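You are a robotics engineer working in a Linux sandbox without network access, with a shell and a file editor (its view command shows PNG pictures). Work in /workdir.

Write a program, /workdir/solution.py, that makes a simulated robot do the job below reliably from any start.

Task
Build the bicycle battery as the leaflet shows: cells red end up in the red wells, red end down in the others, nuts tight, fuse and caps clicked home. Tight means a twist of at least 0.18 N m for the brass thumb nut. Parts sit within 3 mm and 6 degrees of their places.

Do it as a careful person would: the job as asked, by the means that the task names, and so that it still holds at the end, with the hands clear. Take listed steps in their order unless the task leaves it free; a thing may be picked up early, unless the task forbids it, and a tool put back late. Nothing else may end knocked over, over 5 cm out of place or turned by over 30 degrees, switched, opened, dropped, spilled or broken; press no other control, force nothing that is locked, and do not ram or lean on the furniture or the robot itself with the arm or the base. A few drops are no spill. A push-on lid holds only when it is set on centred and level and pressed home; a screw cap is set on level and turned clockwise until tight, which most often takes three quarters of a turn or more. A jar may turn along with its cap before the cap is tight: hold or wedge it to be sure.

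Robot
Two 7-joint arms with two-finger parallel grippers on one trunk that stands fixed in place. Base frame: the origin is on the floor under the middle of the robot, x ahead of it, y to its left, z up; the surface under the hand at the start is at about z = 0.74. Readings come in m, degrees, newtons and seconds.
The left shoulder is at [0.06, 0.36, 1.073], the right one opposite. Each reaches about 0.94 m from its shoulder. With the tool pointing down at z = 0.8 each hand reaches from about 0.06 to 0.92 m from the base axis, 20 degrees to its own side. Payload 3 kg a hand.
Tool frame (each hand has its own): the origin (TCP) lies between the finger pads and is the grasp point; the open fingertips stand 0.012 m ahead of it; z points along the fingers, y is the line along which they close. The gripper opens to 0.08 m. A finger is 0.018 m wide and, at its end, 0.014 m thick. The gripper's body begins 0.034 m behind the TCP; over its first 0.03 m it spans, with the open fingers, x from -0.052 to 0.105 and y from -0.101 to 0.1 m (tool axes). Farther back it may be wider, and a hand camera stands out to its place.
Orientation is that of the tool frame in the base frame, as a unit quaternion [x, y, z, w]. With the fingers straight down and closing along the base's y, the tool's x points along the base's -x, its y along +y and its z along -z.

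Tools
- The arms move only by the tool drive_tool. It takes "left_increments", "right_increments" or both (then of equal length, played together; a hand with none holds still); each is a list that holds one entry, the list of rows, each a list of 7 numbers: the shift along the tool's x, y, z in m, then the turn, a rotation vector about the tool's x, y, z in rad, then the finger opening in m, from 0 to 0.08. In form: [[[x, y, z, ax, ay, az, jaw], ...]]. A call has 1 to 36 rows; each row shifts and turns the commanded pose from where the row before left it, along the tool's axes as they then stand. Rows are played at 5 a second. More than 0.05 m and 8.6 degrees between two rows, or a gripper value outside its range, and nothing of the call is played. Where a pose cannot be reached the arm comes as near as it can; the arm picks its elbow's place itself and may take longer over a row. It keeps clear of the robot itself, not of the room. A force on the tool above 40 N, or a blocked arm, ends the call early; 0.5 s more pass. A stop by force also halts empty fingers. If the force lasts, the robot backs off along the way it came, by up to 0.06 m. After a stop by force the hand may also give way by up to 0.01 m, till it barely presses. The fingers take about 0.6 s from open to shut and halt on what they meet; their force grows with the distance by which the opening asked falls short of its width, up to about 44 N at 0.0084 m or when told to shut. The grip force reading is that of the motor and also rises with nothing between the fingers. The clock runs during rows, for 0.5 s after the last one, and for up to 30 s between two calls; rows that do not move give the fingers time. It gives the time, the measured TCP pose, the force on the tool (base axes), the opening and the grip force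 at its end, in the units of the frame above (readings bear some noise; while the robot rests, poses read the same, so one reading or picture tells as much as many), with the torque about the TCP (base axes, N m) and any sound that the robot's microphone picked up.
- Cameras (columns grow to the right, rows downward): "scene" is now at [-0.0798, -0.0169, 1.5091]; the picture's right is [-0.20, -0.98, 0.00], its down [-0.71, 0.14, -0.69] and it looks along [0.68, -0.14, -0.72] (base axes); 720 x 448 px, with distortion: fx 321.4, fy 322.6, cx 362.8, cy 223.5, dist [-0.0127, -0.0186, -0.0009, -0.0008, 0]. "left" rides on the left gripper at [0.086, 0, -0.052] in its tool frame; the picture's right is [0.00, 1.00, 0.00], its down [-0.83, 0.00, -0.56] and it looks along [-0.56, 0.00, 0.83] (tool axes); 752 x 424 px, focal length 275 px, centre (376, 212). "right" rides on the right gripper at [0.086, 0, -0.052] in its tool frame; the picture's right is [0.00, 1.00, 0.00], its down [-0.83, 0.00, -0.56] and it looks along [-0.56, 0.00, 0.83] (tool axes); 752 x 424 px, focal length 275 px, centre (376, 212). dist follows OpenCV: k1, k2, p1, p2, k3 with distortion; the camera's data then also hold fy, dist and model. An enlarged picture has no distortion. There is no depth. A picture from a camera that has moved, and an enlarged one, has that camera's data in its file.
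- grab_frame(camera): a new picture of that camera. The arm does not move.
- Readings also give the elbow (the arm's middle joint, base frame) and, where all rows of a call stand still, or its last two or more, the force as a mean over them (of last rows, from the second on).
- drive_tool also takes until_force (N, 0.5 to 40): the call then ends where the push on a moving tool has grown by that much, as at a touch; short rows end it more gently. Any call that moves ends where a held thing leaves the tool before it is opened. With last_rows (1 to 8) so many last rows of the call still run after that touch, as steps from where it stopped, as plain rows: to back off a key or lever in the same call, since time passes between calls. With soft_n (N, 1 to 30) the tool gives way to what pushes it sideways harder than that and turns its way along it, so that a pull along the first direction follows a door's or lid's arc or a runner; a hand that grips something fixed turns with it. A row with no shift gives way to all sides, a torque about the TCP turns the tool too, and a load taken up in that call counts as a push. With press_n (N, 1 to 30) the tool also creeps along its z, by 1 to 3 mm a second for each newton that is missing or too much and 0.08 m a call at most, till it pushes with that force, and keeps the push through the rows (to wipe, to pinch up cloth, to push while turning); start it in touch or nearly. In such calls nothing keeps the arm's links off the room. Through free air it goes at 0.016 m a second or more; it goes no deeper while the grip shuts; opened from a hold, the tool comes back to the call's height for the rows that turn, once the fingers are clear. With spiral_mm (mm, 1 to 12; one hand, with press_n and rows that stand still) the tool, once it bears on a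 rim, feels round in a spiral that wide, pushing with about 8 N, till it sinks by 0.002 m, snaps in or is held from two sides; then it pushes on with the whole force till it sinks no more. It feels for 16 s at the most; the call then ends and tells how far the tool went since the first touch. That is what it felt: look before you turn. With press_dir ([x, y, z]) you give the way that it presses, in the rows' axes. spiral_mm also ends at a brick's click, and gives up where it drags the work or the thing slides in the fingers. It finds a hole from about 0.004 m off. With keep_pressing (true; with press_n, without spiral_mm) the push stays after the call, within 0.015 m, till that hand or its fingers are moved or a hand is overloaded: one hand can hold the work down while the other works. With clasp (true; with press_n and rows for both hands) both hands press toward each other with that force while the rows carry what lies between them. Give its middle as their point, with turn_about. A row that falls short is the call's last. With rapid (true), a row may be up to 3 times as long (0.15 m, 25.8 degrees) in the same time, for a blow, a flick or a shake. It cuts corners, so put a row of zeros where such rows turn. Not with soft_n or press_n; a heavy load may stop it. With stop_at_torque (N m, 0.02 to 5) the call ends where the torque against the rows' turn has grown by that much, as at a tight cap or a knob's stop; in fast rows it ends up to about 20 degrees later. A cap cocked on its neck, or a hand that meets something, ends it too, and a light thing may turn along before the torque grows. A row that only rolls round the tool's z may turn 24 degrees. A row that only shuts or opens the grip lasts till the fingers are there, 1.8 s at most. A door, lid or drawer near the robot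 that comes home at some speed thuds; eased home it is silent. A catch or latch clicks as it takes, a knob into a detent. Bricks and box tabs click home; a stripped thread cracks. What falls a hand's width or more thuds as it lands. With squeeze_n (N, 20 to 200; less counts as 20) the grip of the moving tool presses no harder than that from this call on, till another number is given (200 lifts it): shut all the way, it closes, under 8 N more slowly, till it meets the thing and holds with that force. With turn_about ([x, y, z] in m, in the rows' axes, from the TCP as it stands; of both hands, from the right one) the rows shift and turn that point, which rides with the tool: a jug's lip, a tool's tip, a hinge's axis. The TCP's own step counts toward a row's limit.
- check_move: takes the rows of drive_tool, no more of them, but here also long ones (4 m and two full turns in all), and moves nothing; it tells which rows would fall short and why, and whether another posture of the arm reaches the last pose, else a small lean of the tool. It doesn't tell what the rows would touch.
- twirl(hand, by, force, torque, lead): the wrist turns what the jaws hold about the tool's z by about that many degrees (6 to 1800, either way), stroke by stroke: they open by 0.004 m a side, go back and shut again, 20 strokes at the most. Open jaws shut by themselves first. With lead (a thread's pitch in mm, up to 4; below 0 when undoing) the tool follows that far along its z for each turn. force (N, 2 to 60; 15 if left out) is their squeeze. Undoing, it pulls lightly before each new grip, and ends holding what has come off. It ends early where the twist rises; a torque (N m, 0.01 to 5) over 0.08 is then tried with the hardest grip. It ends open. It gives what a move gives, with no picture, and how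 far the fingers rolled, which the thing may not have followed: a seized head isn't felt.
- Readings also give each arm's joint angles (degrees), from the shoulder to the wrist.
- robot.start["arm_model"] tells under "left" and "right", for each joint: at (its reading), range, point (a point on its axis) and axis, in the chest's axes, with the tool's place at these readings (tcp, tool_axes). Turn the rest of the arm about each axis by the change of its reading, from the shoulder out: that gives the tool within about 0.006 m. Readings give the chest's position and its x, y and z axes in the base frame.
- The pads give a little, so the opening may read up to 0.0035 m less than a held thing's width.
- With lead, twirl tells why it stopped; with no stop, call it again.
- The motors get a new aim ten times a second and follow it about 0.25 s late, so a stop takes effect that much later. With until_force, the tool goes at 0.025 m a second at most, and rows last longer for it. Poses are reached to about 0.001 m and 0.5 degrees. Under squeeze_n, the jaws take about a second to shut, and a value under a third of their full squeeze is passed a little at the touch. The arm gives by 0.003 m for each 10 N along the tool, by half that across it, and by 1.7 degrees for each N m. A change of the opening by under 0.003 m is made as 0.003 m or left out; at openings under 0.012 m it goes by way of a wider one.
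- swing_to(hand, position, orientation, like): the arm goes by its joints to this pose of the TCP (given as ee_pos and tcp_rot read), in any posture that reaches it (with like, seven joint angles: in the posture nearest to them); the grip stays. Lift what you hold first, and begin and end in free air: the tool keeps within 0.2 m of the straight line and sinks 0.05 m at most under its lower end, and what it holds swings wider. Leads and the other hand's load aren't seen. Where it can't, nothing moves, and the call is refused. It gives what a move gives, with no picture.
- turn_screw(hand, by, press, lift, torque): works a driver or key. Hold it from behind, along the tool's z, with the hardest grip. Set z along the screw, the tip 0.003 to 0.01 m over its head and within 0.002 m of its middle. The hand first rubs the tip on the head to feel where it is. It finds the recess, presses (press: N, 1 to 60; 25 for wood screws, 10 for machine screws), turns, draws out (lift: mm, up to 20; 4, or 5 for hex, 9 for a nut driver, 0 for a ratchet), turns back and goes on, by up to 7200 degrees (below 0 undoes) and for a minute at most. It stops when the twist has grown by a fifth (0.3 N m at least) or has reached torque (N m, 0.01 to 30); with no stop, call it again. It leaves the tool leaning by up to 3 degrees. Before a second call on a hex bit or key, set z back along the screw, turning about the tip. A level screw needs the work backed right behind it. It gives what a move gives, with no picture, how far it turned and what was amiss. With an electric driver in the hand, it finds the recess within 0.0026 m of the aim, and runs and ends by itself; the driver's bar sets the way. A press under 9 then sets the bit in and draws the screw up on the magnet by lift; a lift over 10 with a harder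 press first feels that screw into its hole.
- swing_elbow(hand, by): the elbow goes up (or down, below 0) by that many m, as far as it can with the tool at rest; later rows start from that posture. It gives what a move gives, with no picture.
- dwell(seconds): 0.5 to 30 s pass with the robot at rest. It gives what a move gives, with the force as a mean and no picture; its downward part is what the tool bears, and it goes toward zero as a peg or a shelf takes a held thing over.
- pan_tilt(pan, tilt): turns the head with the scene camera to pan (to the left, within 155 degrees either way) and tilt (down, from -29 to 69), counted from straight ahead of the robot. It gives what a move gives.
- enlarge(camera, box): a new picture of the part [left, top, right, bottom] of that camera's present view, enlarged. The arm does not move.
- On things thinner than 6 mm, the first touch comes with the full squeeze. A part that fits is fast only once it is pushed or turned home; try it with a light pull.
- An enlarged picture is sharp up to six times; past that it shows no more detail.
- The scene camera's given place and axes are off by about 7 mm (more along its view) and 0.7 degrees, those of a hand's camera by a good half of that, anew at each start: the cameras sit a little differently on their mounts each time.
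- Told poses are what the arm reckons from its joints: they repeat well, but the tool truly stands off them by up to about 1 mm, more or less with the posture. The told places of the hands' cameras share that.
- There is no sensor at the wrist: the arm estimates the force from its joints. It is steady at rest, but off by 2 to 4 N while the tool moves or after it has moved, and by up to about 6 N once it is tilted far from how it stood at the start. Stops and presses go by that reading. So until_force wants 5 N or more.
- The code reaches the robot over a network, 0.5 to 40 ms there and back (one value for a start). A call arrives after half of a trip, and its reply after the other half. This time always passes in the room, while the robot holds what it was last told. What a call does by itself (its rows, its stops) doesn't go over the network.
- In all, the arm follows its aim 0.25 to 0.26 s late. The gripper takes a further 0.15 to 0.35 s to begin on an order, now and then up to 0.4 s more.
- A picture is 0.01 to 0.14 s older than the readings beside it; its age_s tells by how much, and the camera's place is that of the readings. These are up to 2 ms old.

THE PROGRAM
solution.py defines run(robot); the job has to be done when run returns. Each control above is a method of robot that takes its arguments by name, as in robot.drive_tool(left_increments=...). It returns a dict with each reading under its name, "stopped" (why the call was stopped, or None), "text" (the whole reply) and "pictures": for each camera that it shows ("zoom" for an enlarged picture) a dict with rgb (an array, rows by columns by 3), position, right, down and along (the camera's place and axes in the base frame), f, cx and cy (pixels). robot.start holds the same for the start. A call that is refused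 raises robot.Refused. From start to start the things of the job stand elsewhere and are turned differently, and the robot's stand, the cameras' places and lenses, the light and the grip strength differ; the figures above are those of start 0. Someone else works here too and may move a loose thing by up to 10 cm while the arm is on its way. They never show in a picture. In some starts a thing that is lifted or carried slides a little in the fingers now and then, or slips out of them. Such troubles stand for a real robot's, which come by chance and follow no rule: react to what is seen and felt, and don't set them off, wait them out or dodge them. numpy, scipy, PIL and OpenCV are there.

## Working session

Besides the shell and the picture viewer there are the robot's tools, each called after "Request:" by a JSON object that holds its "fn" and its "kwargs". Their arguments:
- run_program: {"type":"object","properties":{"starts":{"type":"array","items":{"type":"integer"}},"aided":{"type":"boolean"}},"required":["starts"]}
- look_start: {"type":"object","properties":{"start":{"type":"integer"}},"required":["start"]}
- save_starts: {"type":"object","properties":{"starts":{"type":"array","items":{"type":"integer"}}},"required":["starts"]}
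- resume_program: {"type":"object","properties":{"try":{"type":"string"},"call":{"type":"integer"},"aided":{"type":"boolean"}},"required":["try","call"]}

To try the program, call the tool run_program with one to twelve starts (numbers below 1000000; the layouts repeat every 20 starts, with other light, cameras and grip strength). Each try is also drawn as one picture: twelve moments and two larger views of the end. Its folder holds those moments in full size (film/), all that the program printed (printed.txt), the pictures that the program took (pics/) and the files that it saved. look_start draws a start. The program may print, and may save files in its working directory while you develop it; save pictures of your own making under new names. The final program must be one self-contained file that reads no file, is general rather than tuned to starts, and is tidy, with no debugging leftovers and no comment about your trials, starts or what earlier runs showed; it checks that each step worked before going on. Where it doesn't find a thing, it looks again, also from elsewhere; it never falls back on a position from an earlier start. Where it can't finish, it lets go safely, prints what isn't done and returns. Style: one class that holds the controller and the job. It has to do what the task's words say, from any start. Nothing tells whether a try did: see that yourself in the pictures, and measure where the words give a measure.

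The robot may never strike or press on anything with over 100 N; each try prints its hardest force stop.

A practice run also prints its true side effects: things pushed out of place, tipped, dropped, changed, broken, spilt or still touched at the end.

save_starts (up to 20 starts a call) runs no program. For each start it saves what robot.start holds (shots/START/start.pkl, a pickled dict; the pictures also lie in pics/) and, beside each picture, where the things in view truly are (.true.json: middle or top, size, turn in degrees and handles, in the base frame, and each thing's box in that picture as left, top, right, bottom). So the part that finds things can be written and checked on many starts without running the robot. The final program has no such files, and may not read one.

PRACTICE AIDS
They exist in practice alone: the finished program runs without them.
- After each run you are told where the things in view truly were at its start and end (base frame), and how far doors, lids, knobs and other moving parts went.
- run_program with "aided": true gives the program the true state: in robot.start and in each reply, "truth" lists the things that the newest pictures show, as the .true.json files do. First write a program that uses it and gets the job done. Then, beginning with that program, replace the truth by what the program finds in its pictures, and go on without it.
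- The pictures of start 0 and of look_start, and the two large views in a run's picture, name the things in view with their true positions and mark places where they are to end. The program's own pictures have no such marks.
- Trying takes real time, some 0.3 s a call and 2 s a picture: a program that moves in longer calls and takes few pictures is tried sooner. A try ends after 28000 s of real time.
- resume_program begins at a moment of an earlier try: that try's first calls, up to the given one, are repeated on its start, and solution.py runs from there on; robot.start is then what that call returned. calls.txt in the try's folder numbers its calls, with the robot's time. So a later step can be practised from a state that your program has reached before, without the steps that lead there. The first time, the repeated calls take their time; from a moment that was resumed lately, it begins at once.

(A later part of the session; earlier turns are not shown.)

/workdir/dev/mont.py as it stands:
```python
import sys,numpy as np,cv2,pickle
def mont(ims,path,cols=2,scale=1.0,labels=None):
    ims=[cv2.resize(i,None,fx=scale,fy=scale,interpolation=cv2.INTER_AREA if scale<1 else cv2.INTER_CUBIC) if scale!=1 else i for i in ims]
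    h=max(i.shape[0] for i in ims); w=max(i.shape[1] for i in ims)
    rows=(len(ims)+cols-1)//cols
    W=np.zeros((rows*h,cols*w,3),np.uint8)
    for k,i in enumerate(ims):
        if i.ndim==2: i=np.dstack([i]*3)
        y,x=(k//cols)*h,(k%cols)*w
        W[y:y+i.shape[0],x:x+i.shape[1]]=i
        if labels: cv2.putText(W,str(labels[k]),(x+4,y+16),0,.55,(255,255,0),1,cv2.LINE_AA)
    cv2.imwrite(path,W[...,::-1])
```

View /workdir/v/a.png

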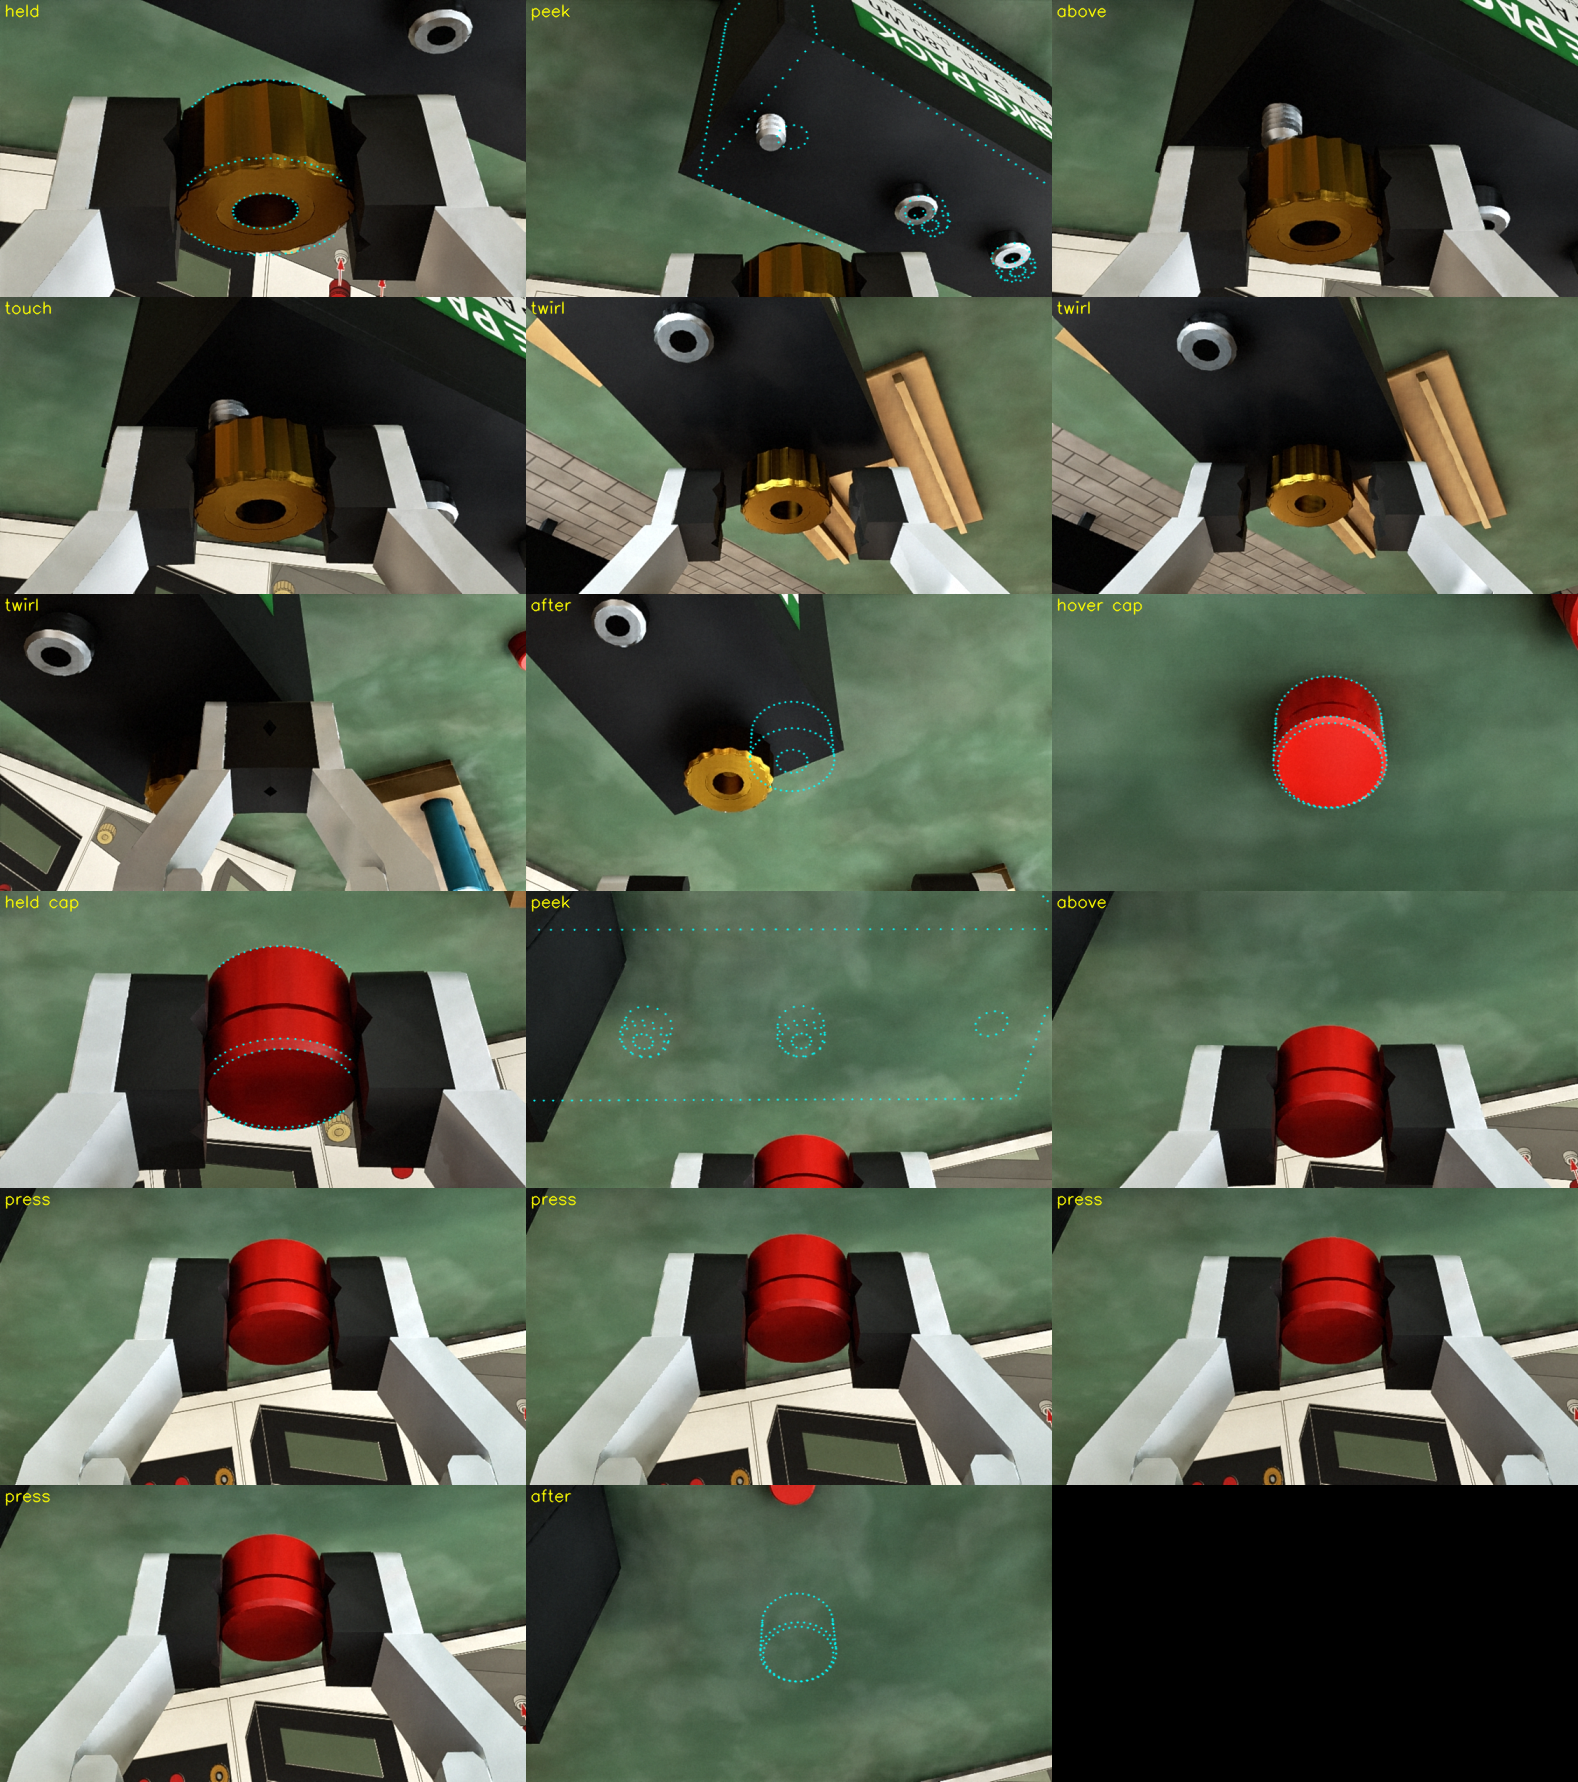

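```bash
cd /workdir; ls; ls src dev; cat mk; cat src/a_geometry.py src/b_view.py
```

```text
__pycache__
dev
mk
pics
runs
shots
solution.py
src
start0
v
dev:
col.py
e1.py
e2.py
e3.py
e4.py
e5.py
geo.py
lib0.py
m_base.py
m_parts.py
mont.py
mos.py
rd.py
show.py
x0.py
x1.py
x2.py
x3.py
x4.py
x5.py
x6.py

src:
a_geometry.py
b_view.py
c_parts.py
d_motion.py
#!/bin/bash
cd /workdir; cat src/*.py "$@" > solution.py; python3 -m py_compile solution.py
"""Builds the bicycle battery as the leaflet shows it.

Lengths are in mm and angles in degrees. A pose is a 4 x 4 matrix. A part's frame lies in the
middle of its underside, with z up and x along its length.
"""
import math
from collections import namedtuple

import cv2
import numpy as np
from scipy.spatial.transform import Rotation

# ---------------------------------------------------------------------------------------- poses


def pose(shift=(0, 0, 0), turn=(0, 0, 0)):
    """The pose with this shift and this rotation vector."""
    result = np.eye(4)
    result[:3, :3] = cv2.Rodrigues(np.radians(np.array(turn, float)))[0]
    result[:3, 3] = shift
    return result


def at(x=0.0, y=0.0, z=0.0, yaw=0.0):
    return pose((x, y, z), (0, 0, yaw))


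def downward(yaw=0.0, lean=0.0):
    """The tool pointing down; a positive lean raises the camera's side."""
    return at(yaw=yaw) @ pose(turn=(0, 180 + lean, 0))


def inv(frame):
    return np.linalg.inv(frame)


def carry(frame, points):
    return np.asarray(points, float) @ frame[:3, :3].T + frame[:3, 3]


def twist(frame):
    """Shift and rotation vector of a pose, as six numbers."""
    return np.r_[frame[:3, 3], Rotation.from_matrix(frame[:3, :3]).as_rotvec(degrees=True)]


def yaw_of(frame):
    return math.degrees(math.atan2(-frame[0, 1], frame[1, 1]))


def tilt_of(frame):
    return math.degrees(math.acos(np.clip(frame[2, 2], -1, 1)))


def wrap(angle, period=360.0):
    return (angle + period / 2) % period - period / 2


def norm(vector):
    return float(np.linalg.norm(vector))


# --------------------------------------------------------------------------------------- shapes

Prism = namedtuple("Prism", "round x y half_x half_y low high")


def box(length, width, low, high, x=0.0, y=0.0):
    """An upright block; with no height, a rectangle drawn on a face."""
    return Prism(False, x, y, length / 2, width / 2, low, high)


def rod(radius, low, high, x=0.0, y=0.0):
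    """An upright cylinder; with no height, a circle drawn on a face."""
    return Prism(True, x, y, radius, radius, low, high)


def outline(shape, eye, gap):
    """Points on the edges of a shape, about a gap apart, each with the edge's direction."""
    edges = []

    def line(a, b):
        a, b = np.array(a, float), np.array(b, float)
        count = max(2, round(norm(b - a) / gap))
        share = (np.arange(count)[:, None] + 0.5) / count
        edges.append(np.c_[a + share * (b - a), np.tile((b - a) / norm(b - a), (count, 1))])

    for p in shape:
        if p.round:
            angle = np.linspace(0, 2 * math.pi, max(12, round(7 * p.half_x / gap)), endpoint=False)
            cos, sin, zero = np.cos(angle), np.sin(angle), 0 * angle
            for z in {p.low, p.high}:
                edges.append(np.c_[p.x + p.half_x * cos, p.y + p.half_x * sin, z + zero, -sin, cos, zero])
            away = math.hypot(eye[0] - p.x, eye[1] - p.y)
            facing = math.atan2(eye[1] - p.y, eye[0] - p.x)
            sides = [facing + s * math.acos(p.half_x / away) for s in (-1, 1) if away > p.half_x]
            corners = [(p.x + p.half_x * math.cos(a), p.y + p.half_x * math.sin(a)) for a in sides]
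        else:
            corners = [(p.x + a * p.half_x, p.y + b * p.half_y) for a, b in ((1, 1), (-1, 1), (-1, -1), (1, -1))]
            for z in {p.low, p.high}:
                for i in range(4):
                    line((*corners[i - 1], z), (*corners[i], z))
        if p.high > p.low:
            for corner in corners:
                line((*corner, p.low), (*corner, p.high))
    edges = np.vstack(edges)
    return edges[:, :3], edges[:, 3:]


def hidden(shape, points, eye):
    """Which of the points a shape hides from the eye (all in the shape's frame)."""
    skin = 0.25
    result = np.zeros(len(points), bool)
    ray = eye - points + 1e-9
    for p in shape:
        if p.high - p.low < 2 * skin:
            continue
        start = points - (p.x, p.y, (p.low + p.high) / 2)
        half = np.array([p.half_x, p.half_y, (p.high - p.low) / 2]) - skin
        a, b = (-half - start) / ray, (half - start) / ray
        enter, leave = np.maximum(np.minimum(a, b).max(1), 0), np.minimum(np.maximum(a, b).min(1), 1)
        if p.round:
            square = (ray[:, :2] ** 2).sum(1)
            middle = -(start[:, :2] * ray[:, :2]).sum(1) / square
            reach = middle ** 2 - ((start[:, :2] ** 2).sum(1) - half[0] ** 2) / square
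            reach = np.sqrt(np.maximum(reach, 0))
            enter, leave = np.maximum(enter, middle - reach), np.minimum(leave, middle + reach)
        result |= enter < leave
    return result


def distance(shape, points):
    """How far the points (in the shape's frame) are from the shape and the room beneath it."""
    result = np.full(points.shape[:-1], np.inf)
    for p in shape:
        if p.high > p.low:
            dx, dy = np.abs(points[..., 0] - p.x), np.abs(points[..., 1] - p.y)
            side = np.hypot(dx, dy) - p.half_x if p.round else np.maximum(dx - p.half_x, dy - p.half_y)
            result = np.minimum(result, np.maximum(side, points[..., 2] - p.high))
    return result


# ------------------------------------------------------------------------------------- pictures


class View:
    """A picture of a hand's camera, with the camera's told pose and the hand's state."""

    def __init__(self, picture, hand, tcp, jaw, mount):
        axes = np.array([picture["right"], picture["down"], picture["along"]], float).T
        self.told = pose(1000 * np.array(picture["position"], float))
        self.told[:3, :3] = Rotation.from_matrix(axes).as_matrix()
        self.rgb = np.asarray(picture["rgb"], np.float32)
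        self.f = picture["f"]
        self.centre = np.array([picture["cx"], picture["cy"]]) - 0.5
        self.hand, self.tcp, self.jaw, self.mount = hand, tcp, jaw, mount

    @property
    def camera(self):
        return self.told @ self.mount

    def project(self, points):
        local = carry(inv(self.camera), points)
        return self.f * local[..., :2] / np.maximum(local[..., 2:], 1.0) + self.centre

    def inside(self, pixels, border=4):
        return ((pixels > border) & (pixels < np.array(self.rgb.shape[1::-1]) - 1 - border)).all(-1)

    def sees(self, points, bodies):
        """Which points lie in the picture, hidden neither by the fingers nor by the bodies."""
        free = self.inside(self.project(points))
        for frame, shape in [(self.tcp, fingers(self.jaw, 1.5)), *bodies]:
            local = inv(frame)
            free[free] = ~hidden(shape, carry(local, points[free]), carry(local, self.camera[:3, 3]))
        return free

    def edges(self, frame, shape, bodies):
        """A shape's visible edge points (its own frame), their pixels and normals in the picture."""
        eye = carry(inv(frame), self.camera[:3, 3])
        points, along = outline(shape, eye, max(1.0, 9 * norm(eye) / self.f))
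        free = self.sees(carry(frame, points), [(frame, shape), *bodies])
        points, along = points[free], along[free]
        pixels = self.project(carry(frame, points))
        along = self.project(carry(frame, points + 0.1 * along)) - pixels
        along /= np.linalg.norm(along, axis=1, keepdims=True) + 1e-9
        return points, pixels, np.c_[along[:, 1], -along[:, 0]]

    def step_near(self, pixels, normals, reach):
        """For each pixel, how far along its normal the nearest strong change of colour lies."""
        steps = np.arange(-reach - 2, reach + 2.01, 0.5)
        along = np.c_[-normals[:, 1], normals[:, 0]]
        grid = (pixels[:, None, None] + steps[None, :, None, None] * normals[:, None, None]
                + np.arange(-2, 3)[None, None, :, None] * along[:, None, None])
        colours = sample(np.sqrt(self.rgb + 8), grid.reshape(len(pixels), -1, 2))
        colours = colours.reshape(len(pixels), len(steps), 5, 3).mean(2)
        change = np.linalg.norm(colours[:, 4:] - colours[:, :-4], axis=2)
        steps = steps[2:-2]
        peak = (change[:, 1:-1] >= change[:, :-2]) & (change[:, 1:-1] > change[:, 2:])
        merit = peak * np.sqrt(change[:, 1:-1]) * np.exp(-0.5 * (steps[1:-1] / reach) ** 2)
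        best, rows = merit.argmax(1) + 1, np.arange(len(pixels))
        before, top, after = (change[rows, best + i] for i in (-1, 0, 1))
        offset = steps[best] + 0.25 * (before - after) / np.minimum(before - 2 * top + after, -1e-6)
        found = peak[rows, best - 1] & (top > 0.55)
        return np.where(found, offset, 0), found


def sample(image, pixels):
    pixels = pixels.astype(np.float32)
    return cv2.remap(image, pixels[..., 0], pixels[..., 1], cv2.INTER_LINEAR, borderMode=cv2.BORDER_REPLICATE)


Fit = namedtuple("Fit", "pose support count")


def fit(views, shape, guess, spread, reach, bodies=(), mount_spread=None):
    """Lays a shape's edges on those in the views.

    spread: how far the pose may be from the guess (x, y, z and turns about them, own axes).
    reach: how far edges are looked for at first. With mount_spread, the camera's mount is fitted too.
    Gives the pose, the share of the visible edge points that were met, and their number.
    """
    frame, mount = guess, views[0].mount
    weight = np.r_[1 / np.array(spread, float), 1 / np.array(mount_spread or [1e-6] * 6, float)] ** 2
    support, count = 0.0, 0
    for share in (1, 0.7, 0.45, 0.25, 0.1, 0, 0):
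        slopes, offsets, scales, count = [], [], [], 0
        for view in views:
            points, pixels, normals = view.edges(frame, shape, bodies)
            if len(points) == 0:
                continue
            to_camera = inv(view.camera) @ frame
            local = carry(to_camera, points)
            span = max(3.0, round(share * reach * view.f / np.median(local[:, 2])))
            offset, found = view.step_near(pixels, normals, span)
            seen = np.c_[normals, -(normals * local[:, :2]).sum(1) / local[:, 2]] * view.f / local[:, 2:]
            own = seen @ to_camera[:3, :3]
            slope = np.c_[own, np.radians(np.cross(points, own)), -seen, -np.radians(np.cross(local, seen))]
            slopes.append(slope[found])
            offsets.append(offset[found])
            scales.append(np.full(found.sum(), span / 4))
            count += len(points)
        if count < 8:
            return Fit(frame, 0.0, count)
        slope, offset, scale = np.vstack(slopes), np.concatenate(offsets), np.concatenate(scales)
        gone = np.r_[twist(inv(guess) @ frame), twist(inv(mount) @ views[0].mount)]
        step = np.zeros(12)
        for _ in range(5):
            trust = 0.25 / (scale ** 2 + (offset - slope @ step) ** 2)
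            step = np.linalg.solve(slope.T @ (trust[:, None] * slope) + np.diag(weight),
                                   slope.T @ (trust * offset) - weight * gone)
        support = float((np.abs(offset - slope @ step) < 1.5).sum() / count)
        frame = frame @ pose(step[:3], step[3:6])
        if mount_spread:
            for view in views:
                view.mount = view.mount @ pose(step[6:9], step[9:])
    return Fit(frame, support, count)
```

```bash
cd /workdir; cat src/c_parts.py src/d_motion.py
```

```text
# ---------------------------------------------------------------------------- the hand, the parts

HANDS = ("left", "right")
LENS = np.array([[0, -0.8290, -0.5592, 86], [1, 0, 0, 0], [0, -0.5592, 0.8290, -52], [0, 0, 0, 1]])
LENS_F, LENS_SIZE = 275.0, np.array([752, 424])


def fingers(jaw, margin=0.0):
    """The two fingers in the tool frame."""
    return [box(width + 2 * margin, thick + 2 * margin, low, high + margin, y=side * (jaw + thick) / 2)
            for side in (-1, 1) for width, thick, low, high in ((18, 14, -8, 12), (21, 26, -40, -8))]


PITCH, STUD_X, POST_X = 25.0, 74.0, 21.0
WELLS = [(PITCH * (a - 2), PITCH * (b - 0.5), (a + b) % 2 == 0) for a in range(5) for b in range(2)]
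ENDS = (-1, 1)

STUDS = [p for e in ENDS for p in (rod(3.95, 30, 120.8, e * STUD_X), rod(3.05, 122, 122, e * STUD_X))]
SHAPE = {
    "base": [box(176, 59, 0, 7.8), box(169.3, 52.7, 7.8, 30), *STUDS]
            + [rod(11.8 if red else 11.45, 30, 30, x, y) for x, y, red in WELLS],
    "cell": [rod(10.5, 0.8, 69.2), rod(9.7, 70, 70), rod(8.45, 70, 70)],
    "spacer": [rod(8, 0, 36), rod(4.5, 36, 36)],
    "holder": [box(169.3, 52.6, 0, 12)] + [rod(5.2, 12, 12, e * STUD_X) for e in ENDS]
              + [rod(11.7, 12, 12, x, y) for x, y, _ in WELLS],
    "board": [box(166, 48, 0, 8), box(24, 10, 8, 16), box(16, 3.3, 16, 16)]
             + [rod(4.5, 8, 8, e * STUD_X) for e in ENDS]
             + [box(10.3, 7.4, 8.2, 8.2, PITCH * k, e * 16.5) for k in range(-2, 3) for e in ENDS],
    "cover": [box(176, 59.6, 0, 107)] + [rod(4.4, 107, 107, e * STUD_X) for e in ENDS]
             + [rod(r, low, high, e * POST_X) for e in ENDS
                for r, low, high in ((6.35, 107, 113), (5.6, 114, 114), (2.6, 114, 114))],
    "nut": [rod(11.7, 0, 11.8), rod(4.3, 12, 12)],
    "cap": [rod(9.8, 0, 13.2), rod(9, 14, 14)],
    "fuse": [box(18.9, 5.2, 6.6, 19)] + [box(5.4, 0.8, 0, 6.6, e * 4.6) for e in ENDS],
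}


# -------------------------------------------------------------------------------------- the arms


class Arm:
    """The kinematics of one arm, from the robot's own model of it."""

    def __init__(self, model, chest):
        self.rest = np.array(model["at"], float)
        self.limits = np.array(model["range"], float)
        self.points = carry(chest, 1000 * np.array(model["point"]))
        self.axes = np.array(model["axis"]) @ chest[:3, :3].T
        self.axes /= np.linalg.norm(self.axes, axis=1, keepdims=True)
        self.tool = pose(1000 * np.array(model["tcp"]))
        self.tool[:3, :3] = Rotation.from_matrix(np.array(model["tool_axes"]).T).as_matrix()
        self.tool = chest @ self.tool
        self.shoulder = self.points[0]
        self.senses = np.sign(self.axes[[0, 6], 2])

    def forward(self, joints):
        """For rows of joint angles: the tool's poses and the joints' points and axes."""
        turn, shift = np.tile(np.eye(3), (len(joints), 1, 1)), np.zeros((len(joints), 3))
        points, axes = [], []
        for point, axis, angle in zip(self.points, self.axes, (joints - self.rest).T):
            points.append(turn @ point + shift)
            axes.append(turn @ axis)
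            turn = turn @ Rotation.from_rotvec(angle[:, None] * axis, degrees=True).as_matrix()
            shift = points[-1] - turn @ point
        tools = np.tile(np.eye(4), (len(joints), 1, 1))
        tools[:, :3, :3], tools[:, :3, 3] = turn, shift
        return tools @ self.tool, np.stack(points, 1), np.stack(axes, 1)

    def bearing(self, tcp):
        return math.degrees(math.atan2(tcp[1, 3] - self.shoulder[1], tcp[0, 3] - self.shoulder[0]))

    def heading(self, tcp):
        """The tool's yaw, counted the way that the wrist can turn to it."""
        middle = self.bearing(tcp) + self.senses[1] * self.limits[6].mean()
        return middle + wrap(yaw_of(tcp) - middle)

    def solve(self, goals):
        """Easy postures for the goals, and by how many degrees each keeps off the joints' limits."""
        goals = np.array(goals)
        joints = np.array([[self.senses[0] * self.bearing(g), 25, 0, 105, 0, 45,
                            self.senses[1] * (self.heading(g) - self.bearing(g))] for g in goals])
        low, high = self.limits[:, 0].copy(), self.limits[:, 1]
        low[3] = 28
        for ease in [0.3] * 24 + [0] * 6:
            tools, points, axes = self.forward(joints)
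            turn = Rotation.from_matrix(goals[:, :3, :3] @ tools[:, :3, :3].transpose(0, 2, 1)).as_rotvec()
            miss = np.c_[(goals - tools)[:, :3, 3] / 300, turn]
            slope = np.concatenate([np.cross(axes, tools[:, None, :3, 3] - points) / 300, axes], 2)
            wish = np.maximum(low + 35 - joints, 0) - np.maximum(joints - high + 35, 0)
            wish = ease * np.radians(2 * wish - joints * (0, 0, 1, 0, 0.5, 0, 0))
            pull = np.linalg.solve(slope.transpose(0, 2, 1) @ slope + 0.003 * np.eye(6),
                                   (miss - np.einsum("nj,njk->nk", wish, slope))[..., None])
            step = np.degrees(wish + (slope @ pull)[..., 0])
            joints += step / np.maximum(np.abs(step).max(1, keepdims=True) / 20, 1)
            joints = np.clip(joints, low, high)
        room = np.minimum(joints - low, high - joints).min(1)
        return joints, np.where(np.linalg.norm(miss, axis=1) < 0.004, room, -1.0)

    def path(self, start, goal, step):
        """Poses from start to goal, a row apart."""
        first, last = self.heading(start), self.heading(goal)
        leaning = at(yaw=-first) @ start
        lean = twist(inv(leaning) @ at(yaw=-last) @ goal)[3:]
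        shift = goal[:3, 3] - start[:3, 3]
        count = max(1, math.ceil(max(norm(shift) / step, (abs(last - first) + norm(lean)) / 8.4)))
        poses = []
        for share in np.arange(1, count + 1) / count:
            poses.append(at(yaw=first + share * (last - first)) @ leaning @ pose(turn=share * lean))
            poses[-1][:3, 3] = start[:3, 3] + share * shift
        return poses


class Trouble(Exception):
    """A step went wrong and has to be done anew."""


class Job:
    """Controls the robot and builds the battery."""

    def __init__(self, robot):
        self.robot = robot
        self.reading = dict(robot.start)
        chest = pose(1000 * np.array(self.reading["chest position"]))
        self.arm = {hand: Arm(self.reading["arm_model"][hand], chest) for hand in HANDS}
        self.jaw = {hand: self.opening(hand) for hand in HANDS}
        self.mount = {hand: np.eye(4) for hand in HANDS}

    # ------------------------------------------------------------------------------- readings

    def tcp(self, hand):
        frame = pose(1000 * np.array(self.reading[hand + "_ee_pos"], float))
        frame[:3, :3] = Rotation.from_quat(self.reading[hand + "_tcp_rot"]).as_matrix()
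        return frame

    def opening(self, hand):
        return float(np.clip(1000 * self.reading[hand + "_gripper_width"], 0, 80))

    def force(self, hand):
        return np.array(self.reading[hand + "_contact_force"], float)

    def picture(self, hand, window=None):
        if window is None:
            picture = self.robot.grab_frame(camera=hand)["pictures"][hand]
        else:
            picture = self.robot.enlarge(camera=hand, box=[int(v) for v in window])["pictures"]["zoom"]
        return View(picture, hand, self.tcp(hand), self.opening(hand), self.mount[hand])

    def close_up(self, hand, points, border=10.0):
        """An enlarged picture that shows the points and a border around them."""
        local = carry(inv(self.tcp(hand) @ LENS @ self.mount[hand]), points)
        depth = np.maximum(local[:, 2:], 20)
        low = (LENS_F * (local[:, :2] - border) / depth).min(0) + LENS_SIZE / 2
        high = (LENS_F * (local[:, :2] + border) / depth).max(0) + LENS_SIZE / 2
        low, high = np.clip(low, 0, LENS_SIZE), np.clip(high, 0, LENS_SIZE)
        size = np.round(LENS_SIZE * np.clip(((high - low) / LENS_SIZE).max(), 0.22, 1))
        corner = np.round(np.clip((low + high - size) / 2, 0, LENS_SIZE - size))
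        return self.picture(hand, None if size[0] > 700 else [*corner, *(corner + size)])

    # --------------------------------------------------------------------------------- moving

    def rows(self, hand, goals, step=45.0, jaw=None, rest=1):
        """The rows that lead through the goals, with the pose that each row commands."""
        if jaw is not None:
            self.jaw[hand] = jaw
        poses = [self.tcp(hand)]
        for goal in goals:
            poses += self.arm[hand].path(poses[-1], goal, step)
        poses += [poses[-1]] * rest
        moves = [twist(inv(a) @ b) for a, b in zip(poses, poses[1:])]
        return [[*(m[:3] / 1000), *np.radians(m[3:]), self.jaw[hand] / 1000] for m in moves], poses[1:]

    def drive(self, plans, **options):
        """Plays rows for one hand or both. Tells whether all hands arrived."""
        length = max(len(rows) for rows, _ in plans.values())
        for rows, poses in plans.values():
            poses += [poses[-1]] * (length - len(rows))
            rows += [[0.0] * 6 + rows[-1][6:]] * (length - len(rows))
        for first in range(0, length, 36):
            increments = {hand + "_increments": [[[float(v) for v in row] for row in rows[first:first + 36]]]
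                          for hand, (rows, _) in plans.items()}
            self.reading.update(self.robot.drive_tool(**increments, **options))
            for hand, (_, poses) in plans.items():
                error = twist(inv(poses[first:first + 36][-1]) @ self.tcp(hand))
                if self.reading["stopped"] or norm(error[:3]) > 10 or norm(error[3:]) > 4:
                    return False
        return True

    def move(self, hand, *goals, step=45.0, jaw=None, rest=1, **options):
        return self.drive({hand: self.rows(hand, goals, step, jaw, rest)}, **options)

    def settle(self, hand, goal, within=0.3):
        """Brings the tool to a pose close by as exactly as the arm can."""
        for _ in range(4):
            error = twist(inv(goal) @ self.tcp(hand))
            if norm(error[:2]) < within and abs(error[2]) < 1 and norm(error[3:]) < within:
                break
            self.move(hand, at(z=1.5) @ goal, goal)

    def swing(self, hand, goal):
        """Goes to a pose in free air by the joints, into an easy posture."""
        self.reading.update(self.robot.swing_to(
            hand=hand, position=(goal[:3, 3] / 1000).tolist(),
            orientation=Rotation.from_matrix(goal[:3, :3]).as_quat().tolist(),
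            like=self.arm[hand].solve([goal])[0][0].tolist()))
```

```bash
cd /workdir; cat dev/x0.py; cat dev/rd.py dev/mos.py dev/show.py; ls dev; wc dev/*
```

```text
import pickle, time
np.set_printoptions(precision=2, suppress=True, linewidth=200)
def corners(frame, shape):
    return carry(frame,[(p.x+a*p.half_x,p.y+b*p.half_y,z) for p in shape for a in(-1,1) for b in(-1,1) for z in(p.low,p.high)])
class Dev(Job):
    def __init__(s, robot):
        super().__init__(robot); s.log=[]
    def move(s,h,*g,**k):
        s.goal=g[-1] if g else s.tcp(h); return super().move(h,*g,**k)
    def keep(s,tag,view,**k):
        d=dict(view.__dict__); d['rgb']=view.rgb.astype(np.uint8); s.log.append(dict(tag=tag,view=d,**k)); return view
    def save(s): pickle.dump(s.log,open('log.pkl','wb'))
    def say(s,tag,h):
        e=s.tcp(h)[:3,3]-s.goal[:3,3]
        t=s.reading.get('text','')
        print(f"[{s.reading['time_s']:.1f}] {tag} p={s.tcp(h)[:3,3]} err={e} rot={twist(inv(s.goal)@s.tcp(h))[3:]} F={s.force(h)} jaw={s.opening(h):.1f} gf={s.reading[h+'_gripper_force']}")
    def looking(s,target,dist,yaw,lean):
        T=downward(yaw,lean); cam=T@LENS
        T[:3,3]=np.array(target)-dist*cam[:3,2]-cam[:3,3]; return T
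    def calib(s,h,base):
        c=carry(base,(0,0,40)); out=c[:2]-s.arm[h].shoulder[:2]; az=math.degrees(math.atan2(out[1],out[0])); sg=1 if h=='right' else -1
        views=[]
        for yaw,lean,dist in ((0,34,300),(-70,10,230),(0,0,260),(80,34,200),(150,5,240),(80,5,300)):
            T=s.looking(c,dist,az+sg*yaw,lean)
            ok=s.move(h,T); s.say('cal',h); print(ok,s.reading[h+'_joint angles'])
            views.append(s.keep('cal',s.close_up(h,corners(base,SHAPE['base']))))
        t=time.time()
        r=fit(views,SHAPE['base'],base,(8,8,3,.3,.3,3),8,mount_spread=(4,4,5,.5,.5,.5))
        r=fit(views,SHAPE['base'],r.pose,(8,8,3,.3,.3,3),2,mount_spread=(4,4,5,.5,.5,.5))
        s.mount[h]=views[0].mount
        print('calib',h,twist(s.mount[h]),twist(r.pose),r.support,r.count,time.time()-t)
        return r.pose
M0=pose((-2.58,-3.,-2.96),(.3,.2,.37)); B0=at(638.08,-198.56,740,-105.24)
def notes(s):
    t=s.reading['text'].split('\n'); t=[l for l in t if not l.startswith(('left_','right_','chest','head','time_s','right joints','left joints'))]
    if t: print('   >>',t)
def up(s,h,z=960):
    T=s.tcp(h).copy(); T[2,3]=max(T[2,3],z); return T
def hi(T,z=960):
    T=T.copy(); T[2,3]=max(T[2,3],z); return T
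def pick(s,h,kind,guess,grip,spread,jaw,hover=70,squeeze=30,reach=4,z=960):
    G=guess@grip
    s.move(h,up(s,h,z),hi(G,z),at(z=hover)@G,jaw=jaw); s.say('hover '+kind,h)
    v=s.keep('hover '+kind,s.close_up(h,corners(guess,SHAPE[kind]),8),kind=kind)
    r=fit([v],SHAPE[kind],guess,spread,reach); print('  fit',twist(inv(guess)@r.pose),r[1:]); part=r.pose; s.log[-1]['pose']=part
    G=part@grip
    s.move(h,at(z=25)@G,rest=0); s.move(h,G,step=5,until_force=8); s.say('down',h)
    s.move(h,jaw=0,squeeze_n=squeeze); s.say('shut',h); notes(s)
    held=inv(s.tcp(h))@part
    s.move(h,at(z=15)@G,step=5,rest=0); s.move(h,hi(G,z)); s.say('lifted',h); notes(s)
    v=s.keep('held '+kind,s.close_up(h,corners(s.tcp(h)@held,SHAPE[kind]),6),kind=kind)
    r=fit([v],SHAPE[kind],v.tcp@held,(1.5,1.5,1.5,2,2,2 if spread[5]>.1 else .01),3); print('  slip',twist(inv(held)@inv(v.tcp)@r.pose),r[1:]); s.log[-1]['pose']=r.pose
    return inv(v.tcp)@r.pose
def peek(s,h,base,stack,held,kind,T):
    s.move(h,hi(T,s.tcp(h)[2,3]),T); s.say('peek',h)
    shape=SHAPE['base']
    v=s.keep('peek',s.close_up(h,corners(base,shape),5),kind='base')
    r=fit([v],shape,base,(3,3,.5,.1,.1,1),3,bodies=stack+[(v.tcp@held,SHAPE[kind])]); print('  base',twist(inv(base)@r.pose),r[1:]); s.log[-1]['pose']=r.pose
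    return r.pose
def flat(x,y,phi): return at(x,y,742.6,phi-90)@pose(turn=(90,0,0))@at(z=-12.8)
def mkdev(robot):
    if 'arm_model' not in robot.start: print('no arm model in start',list(robot.start))
    return Dev(robot)
M1=M0@pose((.65,0,0))
import sys,pickle,glob; sys.path.insert(0,'/workdir/dev'); sys.path.insert(0,'/workdir')
from mont import mont
exec(''.join(open(f).read() for f in sorted(glob.glob('/workdir/src/*.py'))))
np.set_printoptions(precision=2, suppress=True, linewidth=200)
def mkview(d):
    v=View.__new__(View); v.__dict__.update(d); v.rgb=v.rgb.astype(np.float32); return v
def rd(run):
    L=pickle.load(open(glob.glob(f'/workdir/runs/{run}*/log.pkl')[0],'rb'))
    for l in L: l['v']=mkview(l['view'])
    return L
def u8(v): return np.clip(v.rgb,0,255).astype(np.uint8)
def over(v,items,bodies=(),im=None,col=(0,255,255)):
    im=u8(v) if im is None else im
    for frame,shape in items:
        _,px,_=v.edges(frame,shape,bodies)
        for u in px: cv2.circle(im,tuple(np.round(u*16).astype(int)),14,col,-1,cv2.LINE_AA,4)
    return im
from scipy.optimize import least_squares
def pfit(views,model,x0,sc,ks=(10,7,5,3,3),bodies=()):
    """model(x)->(frame,shape); generic parameter fit through per-edge point tracking"""
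    x=np.array(x0,float); sc=np.array(sc,float); x0=x.copy()
    def pts(x,v,mask=None,gap=None,counts=None):
        frame,shape=model(x); eye=carry(inv(frame),v.camera[:3,3])
        return frame,shape,eye
    for k in ks:
        obs=[]
        frame,shape=model(x)
        for v in views:
            P,px,n=v.edges(frame,shape,bodies)
            off,ok=v.step_near(px,n,k); obs.append((P[ok],px[ok],n[ok],off[ok]))
        J=[]
        for j in range(len(x)):
            y=x.copy(); y[j]+=1e-3; f2,s2=model(y); col=[]
            for v,(P,px,n,off) in zip(views,obs):
                eye=carry(inv(f2),v.camera[:3,3]); e0=carry(inv(frame),v.camera[:3,3])
                g=max(1.0,9*norm(e0)/v.f)
                Q0,_=outline(shape,e0,g); Q1,_=outline(s2,eye,g)
                if len(Q0)!=len(Q1): col.append(np.zeros(len(P))); continue
                d=((P[:,None]-Q0[None])**2).sum(2).argmin(1)
                Q=Q1[d]; bad=np.linalg.norm(Q-P,axis=1)>.01
                if bad.any(): Q[bad]=Q1[((P[bad][:,None]-Q1[None])**2).sum(2).argmin(1)]
                col.append(((v.project(carry(f2,Q))-px)*n).sum(1)/1e-3)
            J.append(np.concatenate(col))
        J=np.array(J).T; r=np.concatenate([o[3] for o in obs]); st=np.zeros(len(x))
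        for _ in range(6):
            w=1/((k/4)**2+(r-J@st)**2)
            st=np.linalg.solve(J.T@(w[:,None]*J)+np.diag(1/sc**2),J.T@(w*r)-(x-x0)/sc**2)
        x=x+st
    print('n',len(r),'med',np.median(np.abs(r-J@st)).round(2),x)
    return x
def pfit2(views,model,x,sc,ks=(10,7,5,3,3),n=3,bodies=()):
    for i in range(n):
        x=pfit(views,model,x,sc,ks if i==0 else (3,3),bodies)
        fr,sh=model(x)
        for v in views:
            r=fit([v],sh,fr,(1,1,.3,.01,.01,.3),1.5,bodies); v.told=fr@inv(r.pose)@v.told
    return pfit(views,model,x,sc,(3,3),bodies)
import sys,glob; sys.path.insert(0,'/workdir/dev')
from mont import *
def mosaic(pics):
    wide=pics[0]['rgb'].astype(np.float32); t=[]
    for k,p in enumerate(pics[1:]):
        u,v=k//2,k%2; ref=wide[v*159:(v+1)*159,94+u*282:94+(u+1)*282]
        im=p['rgb'].astype(np.float32); g=ref.mean((0,1))/im.mean((0,1)); t.append(np.clip(im*g,0,255))
    return np.vstack([np.hstack([t[0],t[2]]),np.hstack([t[1],t[3]])]).astype(np.uint8)
def load(s):
    return pickle.load(open(glob.glob(f'/workdir/runs/00[789]_start{s}/log.pkl')[0],'rb'))
if __name__=='__main__':
    out=[mosaic(load(s)[1]['pics'])[:,250:1350] for s in (44,47,49,51,53,54)]
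    mont(out,'/workdir/v/a.png',cols=2,scale=.8)
exec(open('/workdir/dev/rd.py').read())
SHAPE["stud"]=[rod(3.95,0,9),rod(3,10,10),box(176,60,-106,0,-STUD_X)]
L=rd(sys.argv[1]); a,b=(int(sys.argv[2]),int(sys.argv[3])) if len(sys.argv)>2 else (0,99); L=L[a:b]
mont([over(l['v'],[(l['pose'],SHAPE[l['kind']])]) if 'pose' in l else u8(l['v']) for l in L],'/workdir/v/a.png',labels=[l['tag'] for l in L],cols=3,scale=.7)
col.py
e1.py
e2.py
e3.py
e4.py
e5.py
geo.py
lib0.py
m_base.py
m_parts.py
mont.py
mos.py
rd.py
show.py
x0.py
x1.py
x2.py
x3.py
x4.py
x5.py
x6.py
   37   110  2009 dev/col.py
   19    40  1146 dev/e1.py
   16    28   963 dev/e2.py
   32    72  1887 dev/e3.py
   24    81  1187 dev/e4.py
   18    45   845 dev/e5.py
   64   179  3789 dev/geo.py
   44   114  2361 dev/lib0.py
   16    49   998 dev/m_base.py
   39   144  2696 dev/m_parts.py
   12    44   642 dev/mont.py
   13    34   690 dev/mos.py
   57   161  2839 dev/rd.py
    4    24   368 dev/show.py
   65   196  3834 dev/x0.py
   36    64  2181 dev/x1.py
   23    39  1241 dev/x2.py
   32    75  2285 dev/x3.py
   38   104  2828 dev/x4.py
   28    71  2182 dev/x5.py
   39   116  3131 dev/x6.py
  656  1790 40102 total
```

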